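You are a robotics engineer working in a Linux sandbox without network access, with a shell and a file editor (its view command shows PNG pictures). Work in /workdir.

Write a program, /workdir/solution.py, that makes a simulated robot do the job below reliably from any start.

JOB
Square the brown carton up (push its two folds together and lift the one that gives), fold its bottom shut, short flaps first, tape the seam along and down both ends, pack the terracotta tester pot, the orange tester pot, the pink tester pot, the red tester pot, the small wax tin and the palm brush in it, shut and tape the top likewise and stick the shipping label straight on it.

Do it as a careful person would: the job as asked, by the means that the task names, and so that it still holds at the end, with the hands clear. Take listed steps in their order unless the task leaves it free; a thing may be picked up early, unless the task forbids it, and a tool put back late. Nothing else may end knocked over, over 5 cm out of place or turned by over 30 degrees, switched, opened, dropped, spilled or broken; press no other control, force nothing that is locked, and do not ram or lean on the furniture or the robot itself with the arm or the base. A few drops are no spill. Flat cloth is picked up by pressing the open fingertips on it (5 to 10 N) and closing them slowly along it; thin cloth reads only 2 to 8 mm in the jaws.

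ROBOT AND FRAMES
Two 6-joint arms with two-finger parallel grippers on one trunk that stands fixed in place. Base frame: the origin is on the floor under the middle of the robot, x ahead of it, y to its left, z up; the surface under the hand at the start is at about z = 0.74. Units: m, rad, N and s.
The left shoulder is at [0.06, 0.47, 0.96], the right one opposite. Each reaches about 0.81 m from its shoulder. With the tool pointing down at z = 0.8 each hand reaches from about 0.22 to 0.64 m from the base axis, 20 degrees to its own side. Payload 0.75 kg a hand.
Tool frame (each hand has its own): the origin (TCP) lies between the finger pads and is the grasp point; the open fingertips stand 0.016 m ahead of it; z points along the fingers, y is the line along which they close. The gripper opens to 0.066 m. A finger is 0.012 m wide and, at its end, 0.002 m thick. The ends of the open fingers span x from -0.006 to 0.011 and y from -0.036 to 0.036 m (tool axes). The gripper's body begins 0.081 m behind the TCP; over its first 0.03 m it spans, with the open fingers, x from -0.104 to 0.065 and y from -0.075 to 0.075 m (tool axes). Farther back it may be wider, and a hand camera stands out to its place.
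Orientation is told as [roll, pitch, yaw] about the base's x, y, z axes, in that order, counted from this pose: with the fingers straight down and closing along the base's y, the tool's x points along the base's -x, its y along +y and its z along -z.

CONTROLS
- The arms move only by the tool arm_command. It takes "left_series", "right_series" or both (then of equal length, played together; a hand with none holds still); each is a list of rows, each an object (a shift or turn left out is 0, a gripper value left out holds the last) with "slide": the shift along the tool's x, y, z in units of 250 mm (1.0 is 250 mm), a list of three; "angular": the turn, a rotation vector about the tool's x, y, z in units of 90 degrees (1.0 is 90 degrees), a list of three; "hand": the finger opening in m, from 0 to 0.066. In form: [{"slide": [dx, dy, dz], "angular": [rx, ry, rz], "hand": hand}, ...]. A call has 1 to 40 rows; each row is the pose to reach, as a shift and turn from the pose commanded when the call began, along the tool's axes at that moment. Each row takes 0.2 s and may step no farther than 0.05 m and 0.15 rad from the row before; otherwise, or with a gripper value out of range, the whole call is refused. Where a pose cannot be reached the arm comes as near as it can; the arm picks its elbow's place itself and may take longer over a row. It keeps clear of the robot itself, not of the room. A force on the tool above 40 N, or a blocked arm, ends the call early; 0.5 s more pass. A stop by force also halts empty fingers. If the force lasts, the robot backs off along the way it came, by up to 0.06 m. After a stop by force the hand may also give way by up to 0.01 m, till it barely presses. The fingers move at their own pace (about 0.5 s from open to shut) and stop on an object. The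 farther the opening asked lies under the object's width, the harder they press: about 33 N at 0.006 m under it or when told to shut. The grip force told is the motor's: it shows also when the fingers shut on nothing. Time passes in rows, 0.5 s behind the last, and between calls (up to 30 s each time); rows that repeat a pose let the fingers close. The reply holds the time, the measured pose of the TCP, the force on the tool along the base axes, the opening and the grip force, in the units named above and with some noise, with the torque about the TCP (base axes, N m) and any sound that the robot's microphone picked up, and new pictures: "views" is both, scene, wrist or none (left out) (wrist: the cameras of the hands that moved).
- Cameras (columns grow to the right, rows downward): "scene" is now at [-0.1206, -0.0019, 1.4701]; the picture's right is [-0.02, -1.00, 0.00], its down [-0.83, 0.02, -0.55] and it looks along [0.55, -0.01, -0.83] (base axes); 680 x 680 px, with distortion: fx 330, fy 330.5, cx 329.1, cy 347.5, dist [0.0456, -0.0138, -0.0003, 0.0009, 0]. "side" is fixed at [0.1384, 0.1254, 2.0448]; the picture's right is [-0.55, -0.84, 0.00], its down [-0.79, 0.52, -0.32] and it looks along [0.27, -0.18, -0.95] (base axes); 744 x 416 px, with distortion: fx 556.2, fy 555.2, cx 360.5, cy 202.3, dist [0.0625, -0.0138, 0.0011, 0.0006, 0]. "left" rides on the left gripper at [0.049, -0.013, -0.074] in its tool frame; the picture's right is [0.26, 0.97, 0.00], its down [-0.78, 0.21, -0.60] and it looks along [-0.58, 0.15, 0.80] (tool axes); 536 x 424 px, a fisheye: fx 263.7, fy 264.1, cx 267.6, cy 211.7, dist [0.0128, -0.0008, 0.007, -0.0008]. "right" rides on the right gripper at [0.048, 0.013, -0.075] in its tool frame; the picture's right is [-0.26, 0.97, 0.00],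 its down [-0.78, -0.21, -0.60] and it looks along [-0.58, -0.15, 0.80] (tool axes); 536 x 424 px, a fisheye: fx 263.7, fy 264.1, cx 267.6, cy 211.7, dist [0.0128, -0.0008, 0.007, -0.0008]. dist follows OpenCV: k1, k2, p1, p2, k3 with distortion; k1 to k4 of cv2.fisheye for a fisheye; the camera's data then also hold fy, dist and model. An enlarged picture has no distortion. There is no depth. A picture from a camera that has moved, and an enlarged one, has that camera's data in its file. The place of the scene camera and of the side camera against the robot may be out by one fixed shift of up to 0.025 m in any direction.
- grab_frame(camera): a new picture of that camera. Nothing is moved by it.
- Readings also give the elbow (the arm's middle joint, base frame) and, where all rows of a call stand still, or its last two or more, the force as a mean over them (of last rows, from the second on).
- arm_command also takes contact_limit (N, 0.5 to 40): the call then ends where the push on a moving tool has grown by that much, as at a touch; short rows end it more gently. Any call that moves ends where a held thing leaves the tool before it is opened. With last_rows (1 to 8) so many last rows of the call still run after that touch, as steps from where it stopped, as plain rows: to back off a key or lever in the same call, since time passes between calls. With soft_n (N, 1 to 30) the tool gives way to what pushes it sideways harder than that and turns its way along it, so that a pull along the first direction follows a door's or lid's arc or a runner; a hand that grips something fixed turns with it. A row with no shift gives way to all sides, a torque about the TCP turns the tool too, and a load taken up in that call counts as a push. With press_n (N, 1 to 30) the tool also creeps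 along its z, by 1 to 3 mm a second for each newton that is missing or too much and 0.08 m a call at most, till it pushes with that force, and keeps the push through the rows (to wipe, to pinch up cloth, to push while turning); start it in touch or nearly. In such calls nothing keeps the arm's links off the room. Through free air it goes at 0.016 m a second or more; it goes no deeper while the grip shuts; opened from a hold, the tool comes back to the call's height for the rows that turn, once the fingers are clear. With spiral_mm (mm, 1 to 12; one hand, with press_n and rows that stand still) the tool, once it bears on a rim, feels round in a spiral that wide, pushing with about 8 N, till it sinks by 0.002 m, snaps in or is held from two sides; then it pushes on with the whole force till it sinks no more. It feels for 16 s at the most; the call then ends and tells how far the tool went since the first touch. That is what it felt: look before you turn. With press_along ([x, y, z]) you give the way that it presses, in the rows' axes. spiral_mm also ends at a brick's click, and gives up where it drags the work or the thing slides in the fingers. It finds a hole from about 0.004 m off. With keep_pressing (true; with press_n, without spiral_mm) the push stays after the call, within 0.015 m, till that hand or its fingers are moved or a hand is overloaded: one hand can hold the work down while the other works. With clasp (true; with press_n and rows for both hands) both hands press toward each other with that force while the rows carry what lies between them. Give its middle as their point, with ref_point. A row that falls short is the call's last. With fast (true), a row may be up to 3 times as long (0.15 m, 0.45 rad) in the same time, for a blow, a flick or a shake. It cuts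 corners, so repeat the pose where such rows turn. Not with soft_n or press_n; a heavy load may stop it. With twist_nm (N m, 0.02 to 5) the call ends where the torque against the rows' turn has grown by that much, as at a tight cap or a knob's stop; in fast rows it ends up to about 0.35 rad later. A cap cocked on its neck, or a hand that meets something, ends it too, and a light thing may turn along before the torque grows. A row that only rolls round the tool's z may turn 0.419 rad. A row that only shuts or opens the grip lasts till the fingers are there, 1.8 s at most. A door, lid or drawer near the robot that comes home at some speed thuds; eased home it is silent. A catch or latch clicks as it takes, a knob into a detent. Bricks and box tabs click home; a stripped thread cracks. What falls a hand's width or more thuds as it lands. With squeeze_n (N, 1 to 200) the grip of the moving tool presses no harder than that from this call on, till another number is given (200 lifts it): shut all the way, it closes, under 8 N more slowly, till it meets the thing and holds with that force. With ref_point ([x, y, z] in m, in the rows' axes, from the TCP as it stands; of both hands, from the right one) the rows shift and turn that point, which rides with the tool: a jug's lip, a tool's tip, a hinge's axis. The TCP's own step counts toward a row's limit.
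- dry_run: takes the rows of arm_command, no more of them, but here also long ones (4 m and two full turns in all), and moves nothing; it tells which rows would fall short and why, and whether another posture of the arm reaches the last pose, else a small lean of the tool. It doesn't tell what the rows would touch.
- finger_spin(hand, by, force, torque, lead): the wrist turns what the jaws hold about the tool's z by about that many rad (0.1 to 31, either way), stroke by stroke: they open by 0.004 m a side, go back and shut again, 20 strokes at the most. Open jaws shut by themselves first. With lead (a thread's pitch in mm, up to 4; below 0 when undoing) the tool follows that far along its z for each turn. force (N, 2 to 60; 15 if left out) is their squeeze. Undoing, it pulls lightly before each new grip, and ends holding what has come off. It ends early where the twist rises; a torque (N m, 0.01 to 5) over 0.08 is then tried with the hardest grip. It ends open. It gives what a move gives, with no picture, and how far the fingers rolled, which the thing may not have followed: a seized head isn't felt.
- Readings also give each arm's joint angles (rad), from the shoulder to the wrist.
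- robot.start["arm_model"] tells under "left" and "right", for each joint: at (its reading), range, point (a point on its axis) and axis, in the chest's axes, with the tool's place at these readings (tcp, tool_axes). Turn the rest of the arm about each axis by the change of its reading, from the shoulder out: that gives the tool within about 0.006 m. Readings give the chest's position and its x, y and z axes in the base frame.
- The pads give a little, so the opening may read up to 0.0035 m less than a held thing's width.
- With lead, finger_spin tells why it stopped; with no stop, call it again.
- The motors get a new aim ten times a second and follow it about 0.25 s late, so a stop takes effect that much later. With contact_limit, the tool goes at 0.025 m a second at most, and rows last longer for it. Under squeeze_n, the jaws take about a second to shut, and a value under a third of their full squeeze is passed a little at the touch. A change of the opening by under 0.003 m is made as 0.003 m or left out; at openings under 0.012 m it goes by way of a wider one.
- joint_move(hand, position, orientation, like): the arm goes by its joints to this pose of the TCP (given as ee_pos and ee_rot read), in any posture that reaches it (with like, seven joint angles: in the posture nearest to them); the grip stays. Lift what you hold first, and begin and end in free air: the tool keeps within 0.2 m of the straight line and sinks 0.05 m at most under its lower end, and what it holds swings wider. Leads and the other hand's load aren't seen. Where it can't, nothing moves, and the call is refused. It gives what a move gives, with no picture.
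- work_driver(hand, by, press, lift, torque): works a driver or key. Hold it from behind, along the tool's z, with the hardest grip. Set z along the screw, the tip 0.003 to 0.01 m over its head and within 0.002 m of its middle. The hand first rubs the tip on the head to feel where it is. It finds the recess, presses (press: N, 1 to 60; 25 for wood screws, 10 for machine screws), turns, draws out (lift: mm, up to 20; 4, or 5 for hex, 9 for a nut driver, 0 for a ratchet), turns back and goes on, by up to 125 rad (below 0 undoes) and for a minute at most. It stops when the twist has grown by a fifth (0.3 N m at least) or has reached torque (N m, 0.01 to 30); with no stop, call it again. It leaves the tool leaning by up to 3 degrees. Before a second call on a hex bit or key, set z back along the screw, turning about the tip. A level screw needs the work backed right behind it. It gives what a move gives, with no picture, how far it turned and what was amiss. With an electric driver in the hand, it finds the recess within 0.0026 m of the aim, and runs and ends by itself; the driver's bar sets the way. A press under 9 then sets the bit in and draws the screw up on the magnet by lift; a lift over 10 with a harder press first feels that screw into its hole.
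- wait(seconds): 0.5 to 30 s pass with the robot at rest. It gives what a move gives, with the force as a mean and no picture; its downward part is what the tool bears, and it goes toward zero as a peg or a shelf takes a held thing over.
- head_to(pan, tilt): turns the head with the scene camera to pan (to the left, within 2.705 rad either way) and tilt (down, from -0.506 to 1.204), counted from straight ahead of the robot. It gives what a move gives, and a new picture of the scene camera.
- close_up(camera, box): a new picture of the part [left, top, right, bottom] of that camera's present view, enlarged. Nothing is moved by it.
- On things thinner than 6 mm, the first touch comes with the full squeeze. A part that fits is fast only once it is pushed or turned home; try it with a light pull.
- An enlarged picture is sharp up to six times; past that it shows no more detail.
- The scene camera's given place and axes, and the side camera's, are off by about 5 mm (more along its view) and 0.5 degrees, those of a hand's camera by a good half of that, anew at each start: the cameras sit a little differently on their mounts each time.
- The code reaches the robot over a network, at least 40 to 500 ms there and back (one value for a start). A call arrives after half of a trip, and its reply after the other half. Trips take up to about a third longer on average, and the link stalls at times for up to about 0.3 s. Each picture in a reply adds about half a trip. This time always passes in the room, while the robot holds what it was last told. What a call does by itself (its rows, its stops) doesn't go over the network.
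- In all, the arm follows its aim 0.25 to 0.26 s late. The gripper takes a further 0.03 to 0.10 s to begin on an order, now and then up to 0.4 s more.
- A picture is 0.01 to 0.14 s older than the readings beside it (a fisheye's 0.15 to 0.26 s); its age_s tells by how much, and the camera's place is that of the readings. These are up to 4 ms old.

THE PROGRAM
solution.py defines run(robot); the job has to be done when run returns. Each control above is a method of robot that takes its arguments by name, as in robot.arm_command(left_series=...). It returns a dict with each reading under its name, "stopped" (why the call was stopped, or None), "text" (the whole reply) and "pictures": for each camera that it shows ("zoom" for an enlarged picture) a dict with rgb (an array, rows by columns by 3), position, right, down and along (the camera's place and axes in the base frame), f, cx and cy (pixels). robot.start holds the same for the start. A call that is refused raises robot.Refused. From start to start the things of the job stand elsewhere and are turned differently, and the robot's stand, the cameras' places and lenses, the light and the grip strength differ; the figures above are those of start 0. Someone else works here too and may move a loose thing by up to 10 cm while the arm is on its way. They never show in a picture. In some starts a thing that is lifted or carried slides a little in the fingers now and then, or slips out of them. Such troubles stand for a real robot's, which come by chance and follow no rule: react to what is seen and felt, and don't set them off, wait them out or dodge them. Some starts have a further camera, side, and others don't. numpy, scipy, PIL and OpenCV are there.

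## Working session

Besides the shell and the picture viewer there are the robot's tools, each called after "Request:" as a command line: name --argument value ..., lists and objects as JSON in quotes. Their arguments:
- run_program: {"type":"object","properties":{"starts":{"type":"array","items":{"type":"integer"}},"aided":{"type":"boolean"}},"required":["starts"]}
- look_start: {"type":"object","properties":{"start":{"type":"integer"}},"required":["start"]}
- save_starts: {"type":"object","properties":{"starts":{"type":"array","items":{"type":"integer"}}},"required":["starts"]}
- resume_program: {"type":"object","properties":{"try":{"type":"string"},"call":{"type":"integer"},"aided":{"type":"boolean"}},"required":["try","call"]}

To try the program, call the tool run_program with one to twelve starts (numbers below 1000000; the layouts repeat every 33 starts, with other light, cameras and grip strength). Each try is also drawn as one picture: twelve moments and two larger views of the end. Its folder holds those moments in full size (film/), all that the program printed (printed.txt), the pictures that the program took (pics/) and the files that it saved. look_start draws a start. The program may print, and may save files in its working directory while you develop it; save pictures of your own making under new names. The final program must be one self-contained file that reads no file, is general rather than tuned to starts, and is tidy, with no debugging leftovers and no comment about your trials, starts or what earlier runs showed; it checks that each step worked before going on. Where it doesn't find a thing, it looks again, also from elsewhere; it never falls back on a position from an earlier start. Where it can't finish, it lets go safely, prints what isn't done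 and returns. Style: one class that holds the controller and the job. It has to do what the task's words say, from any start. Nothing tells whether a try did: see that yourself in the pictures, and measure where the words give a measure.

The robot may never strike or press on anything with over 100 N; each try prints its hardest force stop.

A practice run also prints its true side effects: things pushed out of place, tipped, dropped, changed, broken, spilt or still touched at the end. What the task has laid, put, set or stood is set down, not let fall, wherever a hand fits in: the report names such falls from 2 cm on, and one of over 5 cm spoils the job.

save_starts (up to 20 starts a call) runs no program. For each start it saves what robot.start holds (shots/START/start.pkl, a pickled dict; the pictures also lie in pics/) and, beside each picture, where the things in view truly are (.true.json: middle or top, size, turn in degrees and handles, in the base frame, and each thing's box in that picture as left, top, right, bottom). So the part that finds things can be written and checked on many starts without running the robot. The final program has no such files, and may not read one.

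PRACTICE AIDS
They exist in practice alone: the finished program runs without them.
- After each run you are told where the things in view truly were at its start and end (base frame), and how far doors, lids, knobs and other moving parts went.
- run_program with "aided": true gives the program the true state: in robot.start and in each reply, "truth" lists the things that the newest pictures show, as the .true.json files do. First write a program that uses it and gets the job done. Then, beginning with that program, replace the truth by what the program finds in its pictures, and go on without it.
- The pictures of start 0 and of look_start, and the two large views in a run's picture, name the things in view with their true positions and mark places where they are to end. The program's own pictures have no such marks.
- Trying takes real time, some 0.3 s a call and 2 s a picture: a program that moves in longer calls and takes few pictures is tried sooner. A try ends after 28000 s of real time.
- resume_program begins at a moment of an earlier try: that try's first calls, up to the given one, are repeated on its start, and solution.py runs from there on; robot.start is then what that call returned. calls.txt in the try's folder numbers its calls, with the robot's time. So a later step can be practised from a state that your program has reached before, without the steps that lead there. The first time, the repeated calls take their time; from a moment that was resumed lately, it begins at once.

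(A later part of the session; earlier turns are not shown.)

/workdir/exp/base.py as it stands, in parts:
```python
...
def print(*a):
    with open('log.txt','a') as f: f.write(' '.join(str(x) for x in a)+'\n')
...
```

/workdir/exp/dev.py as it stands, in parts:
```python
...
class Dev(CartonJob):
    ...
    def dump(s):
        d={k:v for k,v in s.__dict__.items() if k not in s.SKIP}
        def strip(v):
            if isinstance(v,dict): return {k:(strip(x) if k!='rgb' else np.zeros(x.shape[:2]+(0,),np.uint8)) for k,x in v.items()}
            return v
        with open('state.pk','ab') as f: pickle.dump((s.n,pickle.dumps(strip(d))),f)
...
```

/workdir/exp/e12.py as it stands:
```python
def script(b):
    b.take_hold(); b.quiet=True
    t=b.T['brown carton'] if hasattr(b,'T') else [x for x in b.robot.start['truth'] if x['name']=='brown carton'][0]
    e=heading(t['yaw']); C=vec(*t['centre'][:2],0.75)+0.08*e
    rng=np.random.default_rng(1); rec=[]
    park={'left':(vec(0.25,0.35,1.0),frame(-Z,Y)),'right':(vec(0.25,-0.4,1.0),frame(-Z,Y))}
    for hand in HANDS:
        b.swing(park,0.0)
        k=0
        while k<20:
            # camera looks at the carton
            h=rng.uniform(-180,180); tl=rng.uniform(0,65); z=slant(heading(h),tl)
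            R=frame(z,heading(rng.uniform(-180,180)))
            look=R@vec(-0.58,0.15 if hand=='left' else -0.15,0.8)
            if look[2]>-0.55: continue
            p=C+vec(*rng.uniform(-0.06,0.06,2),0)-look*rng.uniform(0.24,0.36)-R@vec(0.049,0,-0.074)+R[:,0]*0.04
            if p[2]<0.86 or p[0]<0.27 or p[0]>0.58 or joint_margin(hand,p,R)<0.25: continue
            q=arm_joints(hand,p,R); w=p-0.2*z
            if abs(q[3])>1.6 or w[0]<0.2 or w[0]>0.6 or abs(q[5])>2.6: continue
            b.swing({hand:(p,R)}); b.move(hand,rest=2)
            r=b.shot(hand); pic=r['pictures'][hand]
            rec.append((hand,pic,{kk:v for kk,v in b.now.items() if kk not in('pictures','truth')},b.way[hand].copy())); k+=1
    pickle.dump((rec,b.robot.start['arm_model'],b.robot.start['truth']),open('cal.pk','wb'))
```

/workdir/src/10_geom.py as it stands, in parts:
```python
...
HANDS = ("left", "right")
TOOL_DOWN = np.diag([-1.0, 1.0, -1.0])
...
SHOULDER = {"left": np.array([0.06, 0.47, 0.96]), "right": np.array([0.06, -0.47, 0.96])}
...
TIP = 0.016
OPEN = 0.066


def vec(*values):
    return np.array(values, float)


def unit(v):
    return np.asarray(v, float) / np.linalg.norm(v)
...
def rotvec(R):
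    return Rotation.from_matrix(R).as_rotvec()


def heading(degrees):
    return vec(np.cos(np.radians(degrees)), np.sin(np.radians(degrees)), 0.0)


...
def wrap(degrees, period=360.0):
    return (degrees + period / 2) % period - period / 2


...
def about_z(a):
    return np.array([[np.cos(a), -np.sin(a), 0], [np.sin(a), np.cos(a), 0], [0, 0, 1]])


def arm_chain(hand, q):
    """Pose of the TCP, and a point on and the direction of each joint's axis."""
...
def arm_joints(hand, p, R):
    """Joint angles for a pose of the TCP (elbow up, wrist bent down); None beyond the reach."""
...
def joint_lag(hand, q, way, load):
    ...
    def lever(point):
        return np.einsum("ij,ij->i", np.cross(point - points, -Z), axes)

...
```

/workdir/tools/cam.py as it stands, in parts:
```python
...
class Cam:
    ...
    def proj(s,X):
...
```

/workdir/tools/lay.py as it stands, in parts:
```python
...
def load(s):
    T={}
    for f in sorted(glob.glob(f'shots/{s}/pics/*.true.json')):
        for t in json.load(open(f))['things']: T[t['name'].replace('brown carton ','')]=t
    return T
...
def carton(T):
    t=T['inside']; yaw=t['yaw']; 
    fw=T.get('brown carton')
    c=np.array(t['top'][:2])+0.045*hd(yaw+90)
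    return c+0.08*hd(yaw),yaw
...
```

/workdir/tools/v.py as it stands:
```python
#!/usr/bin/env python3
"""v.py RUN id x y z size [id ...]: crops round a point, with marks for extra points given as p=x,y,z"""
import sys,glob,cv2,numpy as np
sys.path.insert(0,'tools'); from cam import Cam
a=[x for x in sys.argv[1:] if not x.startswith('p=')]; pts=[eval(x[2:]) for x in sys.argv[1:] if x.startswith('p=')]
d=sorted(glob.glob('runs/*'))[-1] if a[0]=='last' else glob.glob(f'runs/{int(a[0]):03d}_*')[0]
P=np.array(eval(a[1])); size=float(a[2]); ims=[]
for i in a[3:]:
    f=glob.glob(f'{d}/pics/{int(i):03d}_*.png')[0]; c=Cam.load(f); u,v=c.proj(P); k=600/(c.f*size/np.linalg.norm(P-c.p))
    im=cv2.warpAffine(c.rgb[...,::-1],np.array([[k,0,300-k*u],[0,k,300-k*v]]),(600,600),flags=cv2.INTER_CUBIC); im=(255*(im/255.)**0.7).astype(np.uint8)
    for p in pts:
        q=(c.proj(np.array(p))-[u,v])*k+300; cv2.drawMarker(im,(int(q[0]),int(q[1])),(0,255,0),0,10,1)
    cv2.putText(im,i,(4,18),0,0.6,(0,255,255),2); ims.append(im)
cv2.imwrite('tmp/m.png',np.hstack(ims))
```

View /workdir/tmp/m.png

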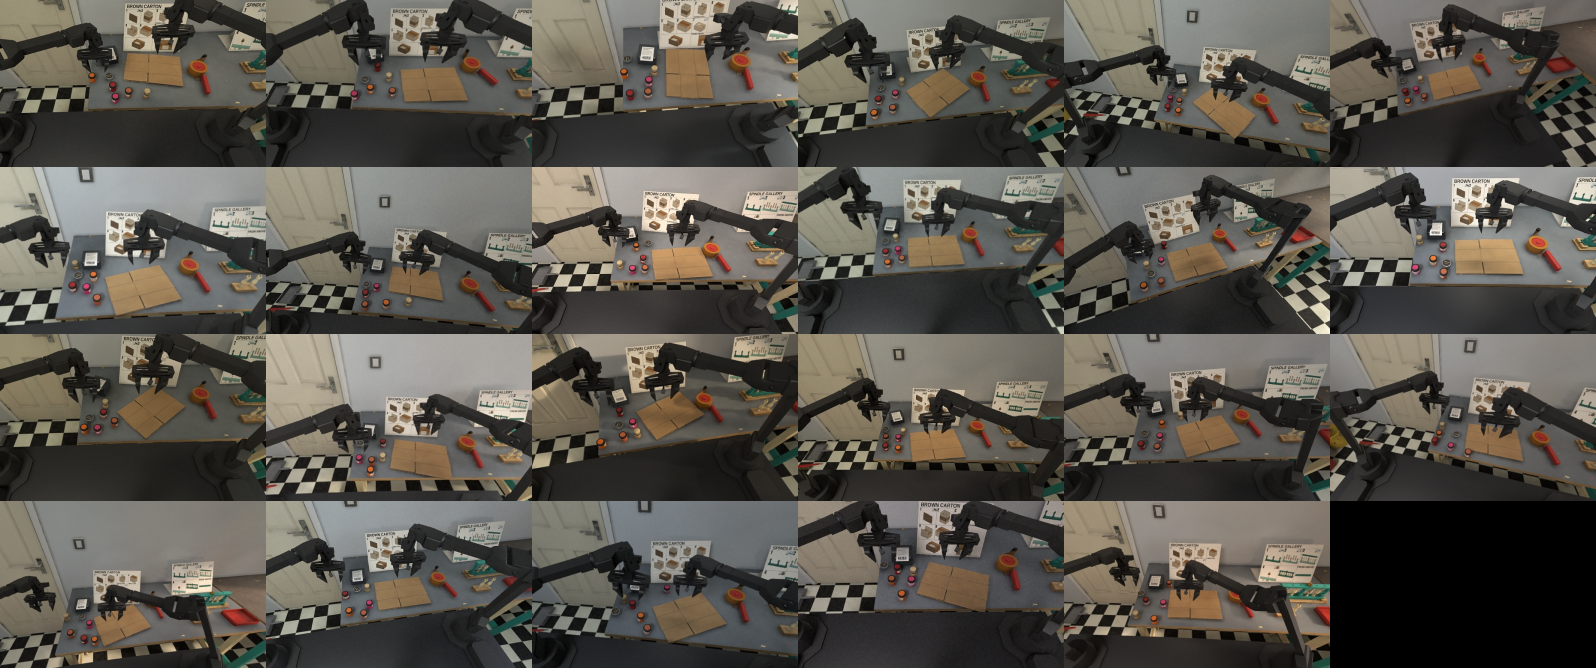

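```bash
cd /workdir && cat > tools/pnp.py <<'E'
import sys,pickle,numpy as np,cv2
sys.path.insert(0,'tools'); from cam import Cam
exec(open('src/10_geom.py').read())
from scipy.ndimage import map_coordinates
np.set_printoptions(precision=3,suppress=True,linewidth=170)
def outline():
    P=[]
    for s in(-1,1):
        for d in np.arange(0.012,0.375,0.006):
            if d<0.15: P.append((d,s*0.131,0.0,0.0035,0,s))
            elif 0.168<d<0.21: P.append((d,s*0.131,0.0,0.0126,0,s))
            elif d>0.23: P.append((d,s*0.131,0.0091,0.0126,0,s))
    for w in np.arange(-0.12,0.121,0.006):
        if 0.043<abs(w)<0.058: continue
        k=0.003 if abs(w)>0.05 else 0
        P.append((k,w,0,0.007,-1,0)); P.append((0.38-k,w,0.0056,0.0126,1,0))
    return np.array(P)
def fit(pic,L,e,draw=None):
    c=Cam(pic); rgb=cv2.GaussianBlur(pic['rgb'].astype(np.float32),(0,0),0.7)
    br=(rgb[...,0]-rgb[...,2])/(rgb.sum(-1)+20); rb=rgb[...,0]-rgb[...,2]
    O=outline(); n=np.cross(Z,e); base=L+O[:,:1]*e+O[:,1:2]*n; out=O[:,4:5]*e+O[:,5:6]*n
    near=((c.p-base)*out).sum(1)>0; P=base+np.where(near,O[:,2],O[:,3])[:,None]*Z
    p0,R0=c.p.copy(),c.R.copy(); x=np.zeros(6)
    def setc(x): c.p=p0+x[:3]; c.R=Rotation.from_rotvec(x[3:]).as_matrix()@R0
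    for W in(35,20,8,4,3):
        setc(x); uv=c.proj(P); t=c.proj(P+0.001*np.cross(Z,out))-uv; t/=np.linalg.norm(t,axis=1,keepdims=True); nn=t[:,::-1]*[1,-1]
        nn*=np.sign(((c.proj(P+0.001*out)-uv)*nn).sum(1))[:,None]
        s=np.arange(-W-2,W+2.01,0.5); q=uv[:,None]+s[None,:,None]*nn[:,None]
        prof=map_coordinates(br,[q[...,1],q[...,0]],order=1,cval=np.nan); lum=map_coordinates(rgb.sum(-1),[q[...,1],q[...,0]],order=1)
        g=np.nan_to_num(prof[:,:-4]-prof[:,4:],nan=-1); g[lum[:,4:]<0.45*np.median(lum)]=-1; k=np.clip(g.argmax(1),2,g.shape[1]-3); i=np.arange(len(k))
        w=np.clip(np.stack([g[i,k+j] for j in range(-2,3)],1),0,None)**2+1e-9; off=s[k+2]+(w*np.arange(-2,3)*0.5).sum(1)/w.sum(1)
        ok=(g[i,k]>0.05)&(uv[:,0]>4)&(uv[:,1]>4)&(uv[:,0]<531)&(uv[:,1]<419); tgt=uv+off[:,None]*nn
        def res(x): setc(x); return np.r_[((c.proj(P[ok])-tgt[ok])*nn[ok]).sum(1),x[:3]/0.03,x[3:]/0.2]
        r=least_squares(res,x,loss='cauchy',f_scale=W/6,x_scale=0.01); x=r.x
    setc(x); J=r.jac; cov=np.linalg.inv(J.T@J); rr=r.fun[:-6]
    if draw is not None:
        im=pic['rgb'][...,::-1].copy()
        for u,o in zip(c.proj(P),ok): cv2.circle(im,(int(u[0]),int(u[1])),1,(0,255,0) if o else (0,0,255),-1)
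        draw.append(cv2.resize(im,(320,253),interpolation=cv2.INTER_AREA))
    return c.p,c.R,p0,R0,(np.abs(rr)<1).sum(),np.median(np.abs(rr)),np.sqrt(np.diag(cov))*0.5,(P[ok],tgt[ok],nn[ok])
if __name__=='__main__':
  for st,L in((22,vec(0.48,0.105,0.74)),(17,vec(0.48,0.005,0.74))):
    rec,am,_=pickle.load(open(f'runs/015_start{st}/cal.pk','rb')); D=[]; out=[]
    for hand,pic,now,way in rec:
        p,R,p0,R0,n,m,sd,obs=fit(pic,L,-Y,D)
        tp=vec(*now[hand+'_ee_pos']); tR=Rotation.from_euler('xyz',now[hand+'_ee_rot']).as_matrix()@TOOL_DOWN
        dR=R@R0.T; dt=p+dR@(tp-p0)-tp; q=np.delete(now[hand+'_joint angles'],2)
        if st==22: print(hand[0],n,f'{m:.2f} sd{sd[:3].max()*1000:.1f}','dT',np.round(dt*1000,1),'dR(tool)',np.round(np.degrees(tR.T@rotvec(dR)),1),'q',np.round(arm_joints(hand,tp,tR),2))
        out.append((hand,tp,tR,p0,R0,p,R,n,sd,way,obs,{k:v for k,v in pic.items() if k!='rgb'}))
    pickle.dump(out,open(f'tmp/pnp{st}.pk','wb'))
    if st==22: cv2.imwrite('tmp/m.png',np.vstack([np.hstack(D[i:i+5]) for i in (0,5,20,25)]))
E
python3 tools/pnp.py
```

```text
l 88 0.19 sd4.6 dT [ 0.2 -8.  -3.8] dR(tool) [-0.8 -1.2  1.5] q [-0.78  0.77  0.79  0.07  1.45  1.4 ]
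l 84 0.09 sd5.4 dT [ 12.6 -12.    4. ] dR(tool) [-0.1  0.2  0.4] q [-0.56  0.86  0.83 -0.93  1.57 -0.22]
l 89 0.06 sd8.9 dT [ 5.7 -4.1 -4.2] dR(tool) [ 1.8 -0.3  1.2] q [-0.98  0.75  0.98 -0.    1.41 -0.33]
l 91 0.05 sd879.2 dT [  3.5 871.1  66.7] dR(tool) [ 22.7 -47.4  -6.5] q [-0.73  0.32  1.86 -0.24  0.66  0.53]
l 73 0.04 sd1.7 dT [ 6.3 -1.4 -6.1] dR(tool) [ 1.3 -1.   1.3] q [-0.59  0.59  1.51 -1.3   1.13 -0.31]
l 63 0.07 sd3.3 dT [ 0.8 -7.5 -4.9] dR(tool) [-0.8 -1.6  1.4] q [-0.7   0.49  1.38 -0.26  1.3   0.56]
l 53 0.05 sd3.6 dT [ 15.2 107.6  37.2] dR(tool) [ 8.5  9.7 -0.2] q [-1.14  0.5   1.31 -0.28  0.72 -1.38]
l 66 0.08 sd2.6 dT [ 1.7 -9.5 -0.5] dR(tool) [-0.9  0.2  1.2] q [-0.62  0.65  1.25 -0.29  1.18  1.1 ]
l 42 0.18 sd28.8 dT [  5.6 -36.4 -32.2] dR(tool) [-0.5  3.6  0.2] q [-0.45  0.95  0.73 -0.31  1.52  1.64]
l 102 0.04 sd6.6 dT [ 5.  -5.9 -0.6] dR(tool) [ 0.6 -0.9  0.9] q [-0.91  0.33  1.59 -0.57  0.66 -0.95]
l 56 0.08 sd1.8 dT [-1.3 -6.9 -2.5] dR(tool) [-2.1 -1.3  1.2] q [-0.54  0.7   1.24 -0.49  1.31  1.03]
l 36 0.06 sd14.4 dT [ 6.4  2.1 -0.9] dR(tool) [0.6 0.6 0.7] q [-0.86  0.63  1.12 -0.58  0.38 -2.11]
l 57 0.05 sd9.2 dT [  0.6   9.8 -11.3] dR(tool) [-3.1 -0.6  0.4] q [-1.21  0.83  0.78  1.05  1.26  1.77]
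l 61 0.04 sd3.1 dT [-9.7  1.2 30. ] dR(tool) [-0.9 -2.8  1.3] q [-1.09  0.49  1.4  -0.29  0.6  -1.54]
l 84 0.05 sd5.7 dT [  1.6 -18.5  10.2] dR(tool) [2.  2.7 0.4] q [-1.22  0.6   1.4   0.35  1.01 -0.35]
l 70 0.04 sd4.1 dT [ 3.9 19.1  5.7] dR(tool) [3.1 3.  1.3] q [-1.2   0.73  1.06  0.06  1.   -1.48]
l 86 0.09 sd6.1 dT [ 8.  -2.  -2.1] dR(tool) [1.8 0.1 0.8] q [-0.96  0.61  1.06 -0.39  1.17 -0.68]
l 44 0.26 sd9.2 dT [  -2.8 -206.5   89.2] dR(tool) [-29.3   8.9 -16. ] q [-0.65  0.51  1.42 -0.78  1.38  0.1 ]
l 87 0.43 sd5.6 dT [ 0.6 -7.8 -5.2] dR(tool) [-0.3 -1.6  1.7] q [-0.82  0.7   0.91 -0.11  1.59  0.63]
l 91 0.03 sd3.4 dT [  1.1   0.  -11. ] dR(tool) [-1.6 -1.3  0.7] q [-1.22  0.29  1.67  1.19  0.97  1.35]
r 100 0.03 sd2.5 dT [  7.3 -25.5  -7.9] dR(tool) [-2.2 -2.7  4.7] q [ 0.8   0.25  1.82 -0.95  0.41 -1.86]
r 89 0.02 sd2.5 dT [ -3.2 -18.2 -12.8] dR(tool) [-1.1 -6.   1.9] q [ 0.9   0.47  1.26 -0.77  1.13 -1.88]
r 64 0.42 sd5.0 dT [24.9 19.2  3.2] dR(tool) [-7.9  0.7  3.1] q [ 0.2   0.65  1.46  0.57  1.55 -1.07]
r 89 0.04 sd2.1 dT [14.8 -6.1 15.7] dR(tool) [-3.2  5.6  1.1] q [0.49 0.55 1.38 0.8  1.21 1.17]
r 82 0.05 sd8.8 dT [11.   2.8 14.2] dR(tool) [-4.6  2.3  3.1] q [0.8  0.33 1.68 0.54 0.98 0.45]
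r 91 0.04 sd14.8 dT [11.9  4.5  5.9] dR(tool) [-3.6 -7.   2.1] q [ 0.13  0.19  2.09  0.62  1.04 -1.16]
r 108 0.03 sd5.1 dT [ -7.3 -10.   -9.4] dR(tool) [-1.6 -5.1  2.6] q [ 0.77  0.16  1.65 -0.45  1.03 -1.61]
r 77 0.18 sd3.5 dT [-2.3 -1.   3.2] dR(tool) [-2.6 -6.6  1.3] q [ 0.45  0.44  1.42  0.02  1.28 -1.37]
r 71 0.06 sd18.0 dT [ 6.7 -2.1  1.2] dR(tool) [-9.6 -2.9 -2. ] q [ 0.86  0.29  1.48 -0.5   1.57 -0.69]
r 59 0.10 sd5.8 dT [-2.2 -1.7 -1.4] dR(tool) [-3.7 -5.5  2.2] q [ 0.45  0.26  1.65 -0.18  1.1  -1.29]
r 53 0.05 sd12.8 dT [13.1 -6.7 22.9] dR(tool) [-4.1  0.5  2.5] q [0.54 0.47 1.68 1.5  0.55 1.14]
r 66 0.37 sd7.0 dT [-16.6  42.1 -13.4] dR(tool) [1.3 5.9 1.4] q [ 0.6   0.18  1.68 -0.04  1.29 -0.61]
r 62 0.19 sd2.2 dT [5.9 1.8 9.6] dR(tool) [-4.3 -5.3  1.8] q [ 0.37  0.49  1.58  0.22  1.17 -1.19]
r 116 0.05 sd0.8 dT [ -0.7 -17.5  -6.5] dR(tool) [ 1.6 -5.5  2.5] q [ 0.8   0.75  0.95 -0.41  1.09 -2.21]
r 104 0.04 sd2.6 dT [ -4.5 -20.  -14.6] dR(tool) [-4.2 -6.2 -2.6] q [ 1.18  0.68  1.1  -0.9   1.82 -1.29]
r 77 0.06 sd5.4 dT [-8.1  4.  -7.3] dR(tool) [-2.7 -3.2  3. ] q [ 0.6   0.05  1.98 -0.03  0.99 -0.75]
r 62 0.24 sd3.8 dT [-27.8  14.3  14.9] dR(tool) [1.7 1.  2.3] q [ 0.34  0.56  1.21 -0.    1.41 -1.89]
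r 68 0.02 sd7.5 dT [-8.7 -5.1 -0.9] dR(tool) [-2.6 -3.9  2.7] q [ 0.66  0.53  1.47 -0.09  1.02 -0.91]
r 63 0.22 sd13.5 dT [ 0.7 -3.3  8. ] dR(tool) [-5.4 -1.1  4.2] q [ 0.73  0.09  2.13 -0.    0.74 -0.41]
r 70 0.17 sd2.4 dT [-0.6 -0.6  1.8] dR(tool) [-2.1 -3.5  4.2] q [ 0.41  0.02  2.17  0.08  0.71 -1.22]
```

View /workdir/tmp/m.png

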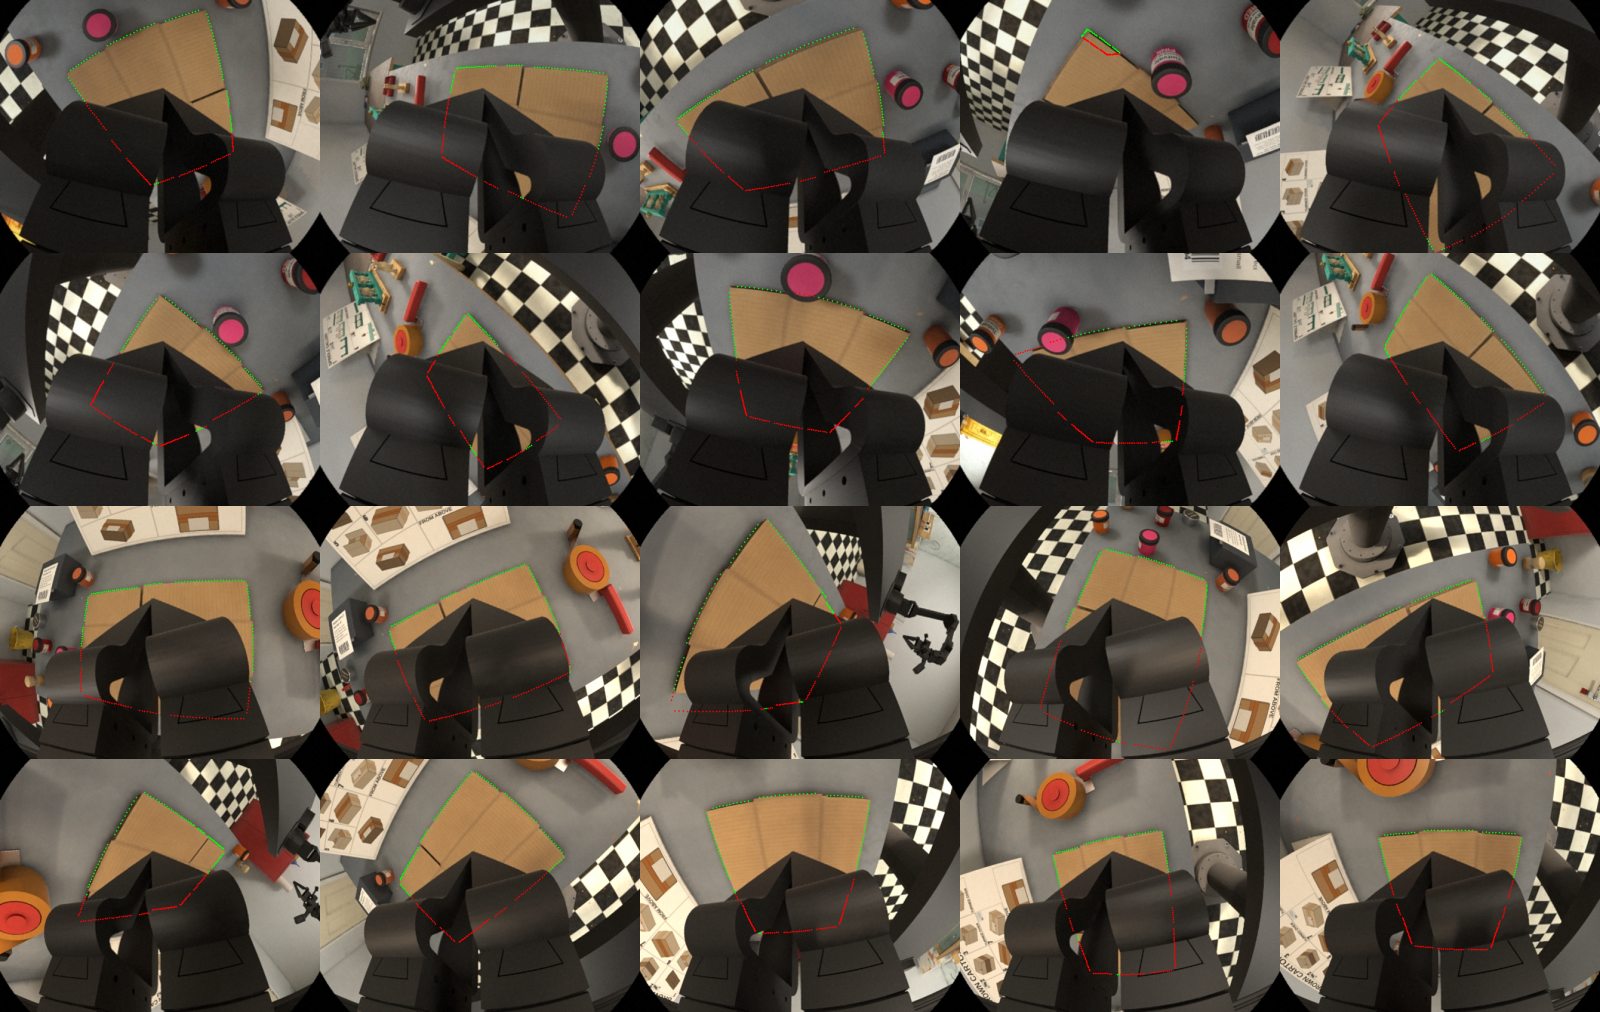

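```bash
cd /workdir && cat > tools/glob.py.txt <<'E'
E
rm tools/glob.py.txt; cat > tools/gfit.py <<'E'
import sys,pickle,numpy as np
sys.path.insert(0,'tools'); from pnp import *
def torques(hand,q):
    p,R,pts,ax=arm_chain(hand,q)
    lev=lambda P:np.einsum('ij,ij->i',np.cross(P-pts,-Z),ax)
    tool=lev(p-0.12*R[:,2]-0.012*R[:,0]); wr=lev(pts[3]); el=lev(pts[2])
    t=7.0*tool; t[1:3]+=6*wr[1:3]; t[1]+=10*el[1]
    return t
def edges(pic,c,L,e,W):
    rgb=cv2.GaussianBlur(pic['rgb'].astype(np.float32),(0,0),0.7); br=(rgb[...,0]-rgb[...,2])/(rgb.sum(-1)+20)
    O=outline(); n=np.cross(Z,e); base=L+O[:,:1]*e+O[:,1:2]*n; out=O[:,4:5]*e+O[:,5:6]*n
    near=((c.p-base)*out).sum(1)>0; P=base+np.where(near,O[:,2],O[:,3])[:,None]*Z
    uv=c.proj(P); t=c.proj(P+0.001*np.cross(Z,out))-uv; t/=np.linalg.norm(t,axis=1,keepdims=True); nn=t[:,::-1]*[1,-1]
    nn*=np.sign(((c.proj(P+0.001*out)-uv)*nn).sum(1))[:,None]
    s=np.arange(-W-2,W+2.01,0.5); q=uv[:,None]+s[None,:,None]*nn[:,None]
    prof=map_coordinates(br,[q[...,1],q[...,0]],order=1,cval=np.nan); lum=map_coordinates(rgb.sum(-1),[q[...,1],q[...,0]],order=1)
    g=np.nan_to_num(prof[:,:-4]-prof[:,4:],nan=-1); g[lum[:,4:]<170]=-1; k=np.clip(g.argmax(1),2,g.shape[1]-3); i=np.arange(len(k))
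    w=np.clip(np.stack([g[i,k+j] for j in range(-2,3)],1),0,None)**2+1e-9; off=s[k+2]+(w*np.arange(-2,3)*0.5).sum(1)/w.sum(1)
    ok=(g[i,k]>0.05)&(uv[:,0]>4)&(uv[:,1]>4)&(uv[:,0]<531)&(uv[:,1]<419)&(~near|(O[:,5]==0))
    return P[ok],(uv+off[:,None]*nn)[ok],nn[ok]
def run(path,L,hand,groups):
    rec=[r for r in pickle.load(open(path,'rb'))[0] if r[0]==hand]; V=[]
    for _,pic,now,way in rec:
        tp=vec(*now[hand+'_ee_pos']); tR=Rotation.from_euler('xyz',now[hand+'_ee_rot']).as_matrix()@TOOL_DOWN
        q=arm_joints(hand,tp,tR); c=Cam(pic); V.append(dict(pic=pic,c=c,q=q,t=torques(hand,q),way=way,cp=tR.T@(c.p-tp),cR=tR.T@c.R,tp=tp,tR=tR))
    prior=dict(off=np.full(6,0.05),cam=np.r_[[0.003]*3,[0.006]*3],flex=np.r_[1e-6,0.01,0.01,0.1,0.1,0.1],play=np.r_[1e-6,[0.02]*5],way=np.full(6,0.02),scale=np.full(6,0.03),base=np.r_[[0.005]*3,[0.01]*3],tool=np.r_[[0.02]*3,[0.05]*3])
    sig=np.concatenate([prior[g] for g in groups]); x=np.zeros(len(sig))
    def pose(v,x):
        G={g:np.zeros(6) for g in prior}; G.update({g:x[6*i:6*i+6] for i,g in enumerate(groups)})
        q=v['q']+G['off']+G['flex']*v['t']+G['play']*np.tanh(v['t']/0.02)+G['way']*v['way']+G['scale']*v['q']
        p,R=arm_chain(hand,q)[:2]; B=Rotation.from_rotvec(G['base'][3:]).as_matrix(); p=SHOULDER[hand]+G['base'][:3]+B@(p-SHOULDER[hand]); R=B@R
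        p=p+R@G['tool'][:3]; R=R@Rotation.from_rotvec(G['tool'][3:]).as_matrix()
        v['c'].p=p+R@(v['cp']+G['cam'][:3]); v['c'].R=R@Rotation.from_rotvec(G['cam'][3:]).as_matrix()@v['cR']; return p,R
    for W in(45,30,15,8,5):
        for v in V: pose(v,x); v['o']=edges(v['pic'],v['c'],L,-Y,W)
        def res(x):
            o=[]
            for v in V: pose(v,x); P,t,n=v['o']; o.append(((v['c'].proj(P)-t)*n).sum(1))
            return np.concatenate(o+[x/sig*2])
        r=least_squares(res,x,loss='soft_l1' if W>20 else 'cauchy',f_scale=W/6,x_scale=sig,max_nfev=25); x=r.x
    rr=r.fun[:-len(x)]; print(path[-13:-7],hand,groups,len(rr),f'med {np.median(abs(rr)):.2f} p90 {np.percentile(abs(rr),90):.2f}')
    for i,g in enumerate(groups): print('     ',g,np.round(x[6*i:6*i+6]*1000,1))
    return V,pose,x
if __name__=='__main__':
  for st,L in((22,vec(0.48,0.105,0.74)),(17,vec(0.48,0.005,0.74))):
    for hand in HANDS:
        for groups in eval(sys.argv[2]): run(f'runs/{sys.argv[1]}_start{st}/cal.pk',L,hand,groups)
E
time python3 tools/gfit.py 015 "[('off','cam'),('off','cam','flex','play','way')]"
```

```text
tart22 left ('off', 'cam') 1066 med 0.40 p90 1.02
      off [  2.    5.8  -2.  -16.9 -19.5  29.8]
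      cam [-3.3  1.4  1.3 -0.  -0.8 -0. ]
tart22 left ('off', 'cam', 'flex', 'play', 'way') 1063 med 0.39 p90 0.93
      off [  1.7  -4.    3.4 -16.5 -22.1  29.3]
      cam [-3.2  2.   2.5  1.7 -0.6  0. ]
      flex [-0.   0.7 -0.3  7.6 13.8 -4.8]
      play [-0.  -0.6  0.5 -1.  -0.6 -2.5]
      way [-0.2 -0.1 -0.1 -0.3  0.5  0.7]
tart22 right ('off', 'cam') 1523 med 0.43 p90 1.14
      off [-44.9  -1.2  -3.9 108.8  26.2 -50.5]
      cam [ -0.5   0.8  -0.1  -4.1 -10.7  -0.3]
tart22 right ('off', 'cam', 'flex', 'play', 'way') 1576 med 0.41 p90 1.01
      off [-45.4   0.9  -8.4 109.4  25.4 -50.9]
      cam [ -0.3   0.2  -1.4  -7.1 -10.9  -0. ]
      flex [ -0.    0.2   1.1 -17.1 -20.3  34.7]
      play [ 0.   0.1 -1.2  1.3  0.8 -2.9]
      way [ 0.5 -0.2 -0.1  0.7 -0.8  0.2]
tart17 left ('off', 'cam') 1332 med 0.39 p90 0.96
      off [ -4.4   2.3   2.2  -5.6 -27.6  -8.3]
      cam [-0.2  1.6  2.1 -1.3 -1.6 -0.2]
tart17 left ('off', 'cam', 'flex', 'play', 'way') 1334 med 0.35 p90 0.73
      off [ -4.2  -6.5  21.3  -6.2 -25.7  -6.8]
      cam [-0.2  1.8  2.7 -1.8 -3.  -0.2]
      flex [-0.   0.9 -5.4  0.2  4.  87.9]
      play [ 0.  -1.   1.7  1.7  0.5 -4.2]
      way [ 0.2 -0.4 -0.2  0.2  0.4  0.3]
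tart17 right ('off', 'cam') 1646 med 0.41 p90 0.93
      off [-5.9 -0.4 -5.1  8.8 19.4 -8.9]
      cam [ 0.4  2.   0.1  2.8 -5.2 -0.2]
tart17 right ('off', 'cam', 'flex', 'play', 'way') 1646 med 0.37 p90 0.90
      off [-6.4 -1.  -2.1  9.2 19.6 -9.7]
      cam [ 0.4  2.1  0.1  3.5 -4.8 -0.1]
      flex [-0.   0.1 -0.8  0.5 -6.4 -2.5]
      play [-0.  -0.2 -0.3 -0.3  0.3 -0.1]
      way [ 0.1 -0.4  0.2 -0.7  0.1  1. ]
real	0m16.620s
user	0m25.808s
sys	0m0.556s
```

```bash
cd /workdir
python3 - <<'E'
import pickle,numpy as np
exec(open('src/10_geom.py').read())
np.set_printoptions(precision=4,suppress=True,linewidth=170)
rec,am,_=pickle.load(open('runs/015_start17/cal.pk','rb'))
for hand in HANDS:
    A=[];B=[]
    for h,pic,now,way in rec:
        if h!=hand: continue
        tp=vec(*now[hand+'_ee_pos']); tR=Rotation.from_euler('xyz',now[hand+'_ee_rot']).as_matrix()@TOOL_DOWN
        A.append(arm_joints(hand,tp,tR)); B.append(np.delete(now[hand+'_joint angles'],2))
        m=tR.T@(np.array(pic['position'])-tp)
    A=np.array(A);B=np.array(B)
    for j in range(6):
        k=np.polyfit(B[:,j],A[:,j],1); print(hand,j,k,np.std(np.polyval(k,B[:,j])-A[:,j]))
    print(m,now[hand+'_joint angles'],now[hand+'_ee_pos'],now[hand+'_ee_rot'],{k:v for k,v in pic.items() if k!='rgb'})
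    print([j['range'] for j in am[hand]['joints']] if 'joints' in am[hand] else am[hand])
print(now.keys())
import json
print(json.load(open('runs/014_start22/pics/010_zoom.json'))); print(json.load(open('runs/014_start22/pics/000_scene.json')))
E
```

```text
left 0 [-0.9985 -0.0015] 0.0006884974594206821
left 1 [ 0.9995 -0.0002] 0.0012688020155338046
left 2 [0.9983 0.0024] 0.0015942835133215408
left 3 [-0.9999 -0.0002] 0.0016690894364495433
left 4 [0.9982 0.0008] 0.0018446669556950812
left 5 [-1.0003 -0.0004] 0.0016058535187009684
[ 0.0477 -0.013  -0.0743] [0.555, -0.431, 0.0, 2.196, 0.005, 1.372, 0.56] [0.2501, 0.3513, 1.0] [-0.007, -0.004, 0.009] {'position': array([ 0.4228, -0.2759,  1.0282]), 'right': array([-0.9797, -0.0538, -0.1928]), 'down': array([-0.0992,  0.9672,  0.2338]), 'along': array([ 0.1739,  0.2482, -0.953 ]), 'f': 263.7, 'cx': 267.6, 'cy': 211.7, 'fy': 264.1, 'dist': array([ 0.0128, -0.0008,  0.007 , -0.0008]), 'model': 'fisheye', 'age_s': 0.213}
{'at': [0.7175, 0.1679, 0.00017, 1.40429, -0.00017, 1.59174, 0.71192], 'range': [[-3.05433, 3.05433], [-1.81514, 1.22173], [0.0, 0.0], [0.03491, 3.10669], [-3.05433, 3.05433], [-1.8326, 2.19911], [-3.05433, 3.05433]], 'point': [[0.06, 0.47, -0.0481], [0.06, 0.47, 0.0], [0.06, 0.47, 0.0], [0.142, 0.3984, 0.2858], [0.2927, 0.2669, 0.2856], [0.368, 0.2012, 0.2854], [0.3663, 0.2027, 0.1807]], 'axis': [[0.0, 0.0, -1.0], [0.6575, 0.7534, 0.0], [0.0, 0.0, 0.0], [0.6575, 0.7534, 0.0], [-0.7534, 0.6575, 0.0014], [0.6575, 0.7534, 0.0002], [0.0167, -0.0148, 0.9998]], 'slides': [False, False, False, False, False, False, False], 'tcp': [0.3648, 0.2041, 0.0857], 'tool_axes': [[-0.9999, 0.0047, 0.016], [0.0049, 0.9999, 0.0147], [-0.0159, 0.0148, -0.9998]]}
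right 0 [1. 0.] 0.0007208541848986198
right 1 [ 1.0003 -0.    ] 0.0009434136282136305
right 2 [ 1.0006 -0.0012] 0.0013292989808331292
right 3 [0.999  0.0001] 0.0011148731779186093
right 4 [ 1.0008 -0.0009] 0.001394182490637785
right 5 [1.0002 0.0007] 0.0014372399002739967
[ 0.0479  0.0127 -0.0734] [0.703, 0.358, 0.0, 1.541, -0.442, 1.368, -1.025] [0.4385, -0.2581, 0.9429] [-0.096, 0.433, 1.824] {'position': array([ 0.4228, -0.2759,  1.0282]), 'right': array([-0.9797, -0.0538, -0.1928]), 'down': array([-0.0992,  0.9672,  0.2338]), 'along': array([ 0.1739,  0.2482, -0.953 ]), 'f': 263.7, 'cx': 267.6, 'cy': 211.7, 'fy': 264.1, 'dist': array([ 0.0128, -0.0008,  0.007 , -0.0008]), 'model': 'fisheye', 'age_s': 0.213}
{'at': [1.05243, 0.25988, 0.00017, 1.23814, 0.00332, 1.66435, 1.0458], 'range': [[-3.05433, 3.05433], [-1.81514, 1.22173], [0.0, 0.0], [0.03491, 3.10669], [-3.05433, 3.05433], [-1.8326, 2.19911], [-3.05433, 3.05433]], 'point': [[0.06, -0.47, -0.048], [0.06, -0.47, 0.0], [0.06, -0.47, 0.0], [0.1267, -0.353, 0.2746], [0.2255, -0.1798, 0.2891], [0.2749, -0.0931, 0.2964], [0.2735, -0.0949, 0.1917]], 'axis': [[0.0, 0.0, 1.0], [-0.8687, 0.4954, 0.0], [0.0, 0.0, 0.0], [-0.8687, 0.4954, 0.0], [0.4941, 0.8664, 0.0726], [-0.8688, 0.4952, 0.0033], [-0.0132, -0.0165, -0.9998]], 'slides': [False, False, False, False, False, False, False], 'tcp': [0.2724, -0.0964, 0.0967], 'tool_axes': [[-0.9999, -0.0062, 0.0125], [-0.0064, 0.9998, -0.0165], [-0.0124, -0.0165, -0.9998]]}
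dict_keys(['stopped', 'text', 'time_s', 'left_ee_pos', 'left_ee_rot', 'left_force', 'left_mean force', 'left_moment', 'left_opening', 'left_grasp_force', 'left_joint angles', 'left_elbow', 'right_ee_pos', 'right_ee_rot', 'right_force', 'right_mean force', 'right_moment', 'right_opening', 'right_grasp_force', 'right_joint angles', 'right_elbow', "right joints allow a turn about the tool's z of", 'chest position', 'chest axes', 'head pan, tilt'])
{'position': [-0.1083, -0.0145, 1.4875], 'right': [-0.1478, -0.989, 0.0002], 'down': [-0.7076, 0.1056, -0.6987], 'along': [0.691, -0.1035, -0.7154], 'f': 1131.4, 'cx': 363.6, 'cy': 265.2, 'age_s': 0.122}
{'position': [-0.1097, 0.0036, 1.4829], 'right': [0.0369, -0.9993, 0.0], 'down': [-0.7474, -0.0276, -0.6638], 'along': [0.6634, 0.0245, -0.7479], 'f': 291.6, 'cx': 329.1, 'cy': 347.5, 'fy': 292.1, 'dist': [0.0456, -0.0138, -0.0003, 0.0009, 0], 'model': 'radial', 'age_s': 0.13}
```

```bash
cd /workdir && cat > src/20_see.py <<'E'


# ---------------------------------------------------------------------- pictures
# A view is a picture's dict with two more entries: the camera's true place "p" and axes "R".

def project(view, points):
    c = (np.asarray(points, float) - view["p"]) @ view["R"]
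    k, model = view.get("dist"), view.get("model")
    if model == "fisheye":
        r = np.hypot(c[..., 0], c[..., 1]) + 1e-12
        t = np.arctan2(r, c[..., 2])
        x, y = (c[..., i] / r * t * (1 + k[0] * t ** 2 + k[1] * t ** 4 + k[2] * t ** 6 + k[3] * t ** 8) for i in (0, 1))
    else:
        x, y = (c[..., i] / np.maximum(c[..., 2], 1e-4) for i in (0, 1))
        if model:
            r2 = np.minimum(x * x + y * y, 2.5)
            g = 1 + k[0] * r2 + k[1] * r2 ** 2 + k[4] * r2 ** 3
            x, y = x * g + 2 * k[2] * x * y + k[3] * (r2 + 2 * x * x), y * g + k[2] * (r2 + 2 * y * y) + 2 * k[3] * x * y
    return np.stack([view["cx"] + view["f"] * x, view["cy"] + view.get("fy", view["f"]) * y], axis=-1)


def sample(image, uv):
    """The image's values at pixel places, not-a-number outside it."""
    uv = np.asarray(uv, np.float32)
    flat = uv.reshape(-1, 2)
    flat = np.pad(flat, ((0, -len(flat) % 256), (0, 0))).reshape(-1, 256, 2)
    values = cv2.remap(image, flat, None, cv2.INTER_LINEAR, borderValue=(np.nan,) * 4)
    return values.reshape(-1, *image.shape[2:])[:uv.size // 2].reshape(uv.shape[:-1] + image.shape[2:])


def level_grid(x0, x1, y0, y1, z, step):
    xs, ys = np.meshgrid(np.arange(x0, x1, step), np.arange(y0, y1, step), indexing="ij")
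    return np.stack([xs, ys, np.full_like(xs, z)], axis=-1)


def smooth(view):
    if "smooth" not in view:
        view["smooth"] = cv2.GaussianBlur(view["rgb"].astype(np.float32), (0, 0), 0.7)
    return view["smooth"]


def warmth(rgb):
    return (rgb[..., 0] - rgb[..., 2]) / (rgb.sum(axis=-1) + 20)


def edge_normals(view, points, along, outward):
    """Pixel places of points on edges, and the picture's directions across these edges."""
    uv = project(view, points)
    normals = (project(view, points + 0.001 * along) - uv)[:, ::-1] * [1, -1]
    normals /= np.linalg.norm(normals, axis=1, keepdims=True) + 1e-9
    side = np.einsum("ij,ij->i", project(view, points + 0.001 * outward) - uv, normals)
    return uv, normals * np.where(side < 0, -1, 1)[:, None]


def peaks(strength, steps):
    """For each row: where it is greatest, between the steps, and how great."""
    rows = np.arange(len(strength))
    best = np.clip(strength.argmax(axis=1), 2, strength.shape[1] - 3)
    near = np.clip(strength[rows[:, None], best[:, None] + np.arange(-2, 3)], 0, None) ** 2 + 1e-9
    return (near * steps[best[:, None] + np.arange(-2, 3)]).sum(axis=1) / near.sum(axis=1), strength[rows, best]


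def flat_outline():
    """Points round the flat carton: place from its middle, outward direction, lowest and highest level."""
    half, rim, rows = (LENGTH + WIDTH) / 2, HEIGHT / 2 + FLAP, []
    for side in (-1, 1):
        rows += [(d, side * rim, 0, side, np.nan, CARD if d < 0 else FLAT_TOP)
                 for d in np.arange(0.012 - half, half - 0.006, 0.006) if not -0.04 < d < -0.02]
        rows += [(side * (half - SLOT / 2 * (abs(w) > HEIGHT / 2)), w, side, 0,
                  *((FLAT_TOP - 2 * CARD, FLAT_TOP) if side > 0 else (0, 2 * CARD)))
                 for w in np.arange(-0.12, 0.121, 0.006) if abs(abs(w) - HEIGHT / 2) > 0.007]
    rows = np.array(rows)
    rows[(rows[:, 3] != 0) & (rows[:, 0] > -0.03), 5] = FLAT_TOP
    return rows


def flat_edges(view, place, reach):
    """Matches the flat carton's outline: points in its own axes, the pixels found for them, the edges' normals."""
    rows, axes = flat_outline(), about_z(place[2])
    middle = vec(place[0], place[1], TABLE)
    outward = np.c_[rows[:, 2:4], np.zeros(len(rows))] @ axes.T
    facing = np.einsum("ij,ij->i", view["p"] - middle - rows[:, :2] @ axes[:, :2].T, outward) > 0
    own = np.c_[rows[:, :2], np.where(facing, rows[:, 4], rows[:, 5])]
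    sharp = np.isfinite(own[:, 2])
    own[~sharp, 2] = rows[~sharp, 5] if reach > 12 else 0
    uv, normals = edge_normals(view, middle + own @ axes.T, np.cross(Z, outward), outward)
    steps = np.arange(-reach - 2, reach + 2.01, 0.5)
    colours = sample(smooth(view), uv[:, None] + steps[None, :, None] * normals[:, None])
    warm, light = warmth(colours), colours.sum(axis=-1)
    fall = np.nan_to_num(warm[:, :-4] - warm[:, 4:], nan=-1)
    fall[~(light[:, 4:] > 0.4 * light[:, :-4])] = -1
    across, strength = peaks(fall, steps[2:-2])
    good = (strength > 0.05) & (sharp | (reach > 12))
    return own[good], (uv + across[:, None] * normals)[good], normals[good]


def find_flat(view):
    """The flat carton's middle and the heading (rad) from its low fold to its raised one; None if not in view."""
    step = 0.003
    grid = level_grid(0.1, 0.9, -0.75, 0.45, TABLE + 0.01, step)
    top = np.nan_to_num(sample(smooth(view), project(view, grid)))
    tone = top / table_colour(view)
    brown = ((warmth(tone * 100) > 0.1) & (np.abs(tone[..., 1] / (tone.mean(axis=-1) + 1e-6) - 1) < 0.08)
             & (tone.mean(axis=-1) > 0.6)).astype(np.float32)
    reach = np.arange(-90, 91) * step
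    best = (0.0, None)
    for yaw in np.radians(np.arange(-180, 0, 3.0)):
        u, v = (np.abs(reach[:, None] * a[0] + reach[None] * a[1]) for a in about_z(yaw).T[:2])
        beyond = np.maximum(u - (LENGTH + WIDTH) / 2, v - HEIGHT / 2 - FLAP)
        shape = (np.where(beyond < 0, 1, np.where(beyond < 0.02, -1, 0)) / np.sum(beyond < 0)).astype(np.float32)
        score = cv2.filter2D(brown, -1, shape, borderType=cv2.BORDER_CONSTANT)
        if score.max() > best[0]:
            best = (score.max(), vec(*grid.reshape(-1, 3)[score.argmax(), :2], yaw))
    if best[0] < 0.6:
        return None
    place, axes = best[1], about_z(best[1][2])
    along = np.arange(-0.05, 0.0501, 0.001)
    across = np.r_[-0.12:-0.06:0.005, 0.06:0.12:0.005]
    strips = vec(*place[:2], TABLE + FLAT_TOP) + along[:, None, None] * axes[:, 0] + across[None, :, None] * axes[:, 1]
    light = np.nan_to_num(sample(smooth(view), project(view, strips))).sum(axis=-1).mean(axis=1)
    if along[light.argmin()] > 0:
        place[2] += np.pi
    return place


def table_colour(view):
    """The bare table's colour: the commonest one on the part of it before the robot."""
    colours = sample(smooth(view), project(view, level_grid(0.25, 0.68, -0.72, 0.2, TABLE, 0.006))).reshape(-1, 3)
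    colours = colours[np.isfinite(colours).all(axis=1)]
    light = colours.sum(axis=1)
    colours = colours[light > 0.5 * np.median(light)]
    warm = warmth(colours)
    return np.median(colours[warm < np.percentile(warm, 35)], axis=0)
E
python3 - <<'P'
s=open('/workdir/src/10_geom.py').read()
s=s.replace('''OPEN = 0.066
''','''OPEN = 0.066
JOINT_SIGN = {"left": np.array([-1, 1, 1, -1, 1, -1]), "right": np.ones(6)}

# The table and the carton.
TABLE = 0.74
LENGTH, WIDTH, HEIGHT, FLAP, CARD, SLOT = 0.22, 0.16, 0.102, 0.08, 0.0035, 0.006
FLAT_TOP = 0.0126
''')
open('/workdir/src/10_geom.py','w').write(s)
P
cat > tools/lib.py <<'E'
import glob,json,pickle,sys,os,time
for f in sorted(glob.glob('/workdir/src/[0-8]*.py')): pass
exec(''.join(open(f).read() for f in sorted(glob.glob('/workdir/src/[0-8]*.py'))))
np.set_printoptions(precision=3,suppress=True,linewidth=170)
def plain(pic):
    v=dict(pic); v['p']=np.array(pic['position'],float); u,_,w=np.linalg.svd(np.array([pic['right'],pic['down'],pic['along']],float).T); v['R']=u@w; return v
def loadview(path):
    path=path.replace('.png',''); d=json.load(open(path+'.json')); d['rgb']=cv2.imread(path+'.png')[...,::-1].copy(); return plain(d)
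def truth(s):
    T={}
    for f in sorted(glob.glob(f'/workdir/shots/{s}/pics/*.true.json')):
        for t in json.load(open(f))['things']: T[t['name'].replace('brown carton ','')]=t
    return T
E
python3 - <<'E'
exec(open('/workdir/tools/lib.py').read())
for s in range(23):
    v=loadview(f'shots/{s}/pics/000_scene'); t0=time.time(); p=find_flat(v); T=truth(s); t=T['inside']; yaw=t['yaw']
    c=np.array(t['top'])+0.045*heading(yaw+90)+0.08*heading(yaw)
    print(s,None if p is None else (np.round((p[:2]-c[:2])*1000),round(wrap(np.degrees(p[2])-yaw))),table_colour(v),t['top'][2],f'{time.time()-t0:.1f}')
E
```

```text
0 (array([24., -8.]), 1) [93.75  95.085 89.41 ] 0.823 0.3
1 (array([ 9., -7.]), 2) [88.351 91.148 89.882] 0.823 0.3
2 (array([-15.,  -8.]), -1) [ 99.003 100.499  99.886] 0.823 0.3
3 (array([-19.,  24.]), 0) [81.718 86.119 83.037] 0.823 0.3
4 (array([-19.,  13.]), 1) [96.198 97.214 93.546] 0.823 0.3
5 (array([13., 18.]), 2) [89.339 87.276 85.687] 0.823 0.3
6 (array([-1., 27.]), 0) [110.988 116.381 118.554] 0.823 0.3
7 (array([-9., 23.]), 1) [81.48  84.004 83.411] 0.823 0.3
8 (array([-1., 27.]), 3) [130.176 125.468 122.259] 0.823 0.3
9 (array([ -7., -15.]), 0) [92.865 98.741 98.661] 0.823 0.3
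10 (array([  3., -20.]), -1) [88.029 89.977 89.587] 0.823 0.3
11 (array([-3.,  1.]), 3) [123.121 127.855 130.29 ] 0.823 0.3
12 (array([ 6., -3.]), 0) [81.205 81.808 74.988] 0.823 0.3
13 (array([-25.,  26.]), 1) [96.85  97.041 97.029] 0.823 0.3
14 (array([ 19., -13.]), 0) [76.968 75.727 71.295] 0.823 0.3
15 (array([-10., -19.]), 0) [100.818  97.696  89.886] 0.823 0.3
16 (array([-26.,   0.]), 2) [89.002 87.868 85.739] 0.823 0.4
17 (array([-11., -10.]), 0) [91.46  90.628 89.162] 0.823 0.3
18 (array([-21.,   6.]), -179) [100.548  99.289  98.003] 0.823 0.3
19 (array([-12., -14.]), 0) [90.734 96.263 99.52 ] 0.823 0.3
20 (array([-23.,  -8.]), 2) [77.177 83.054 87.588] 0.823 0.4
21 (array([-18.,   8.]), 2) [77.03  77.932 81.845] 0.823 0.4
22 (array([-23.,   4.]), -180) [104.353  98.29   93.094] 0.823 0.3
```

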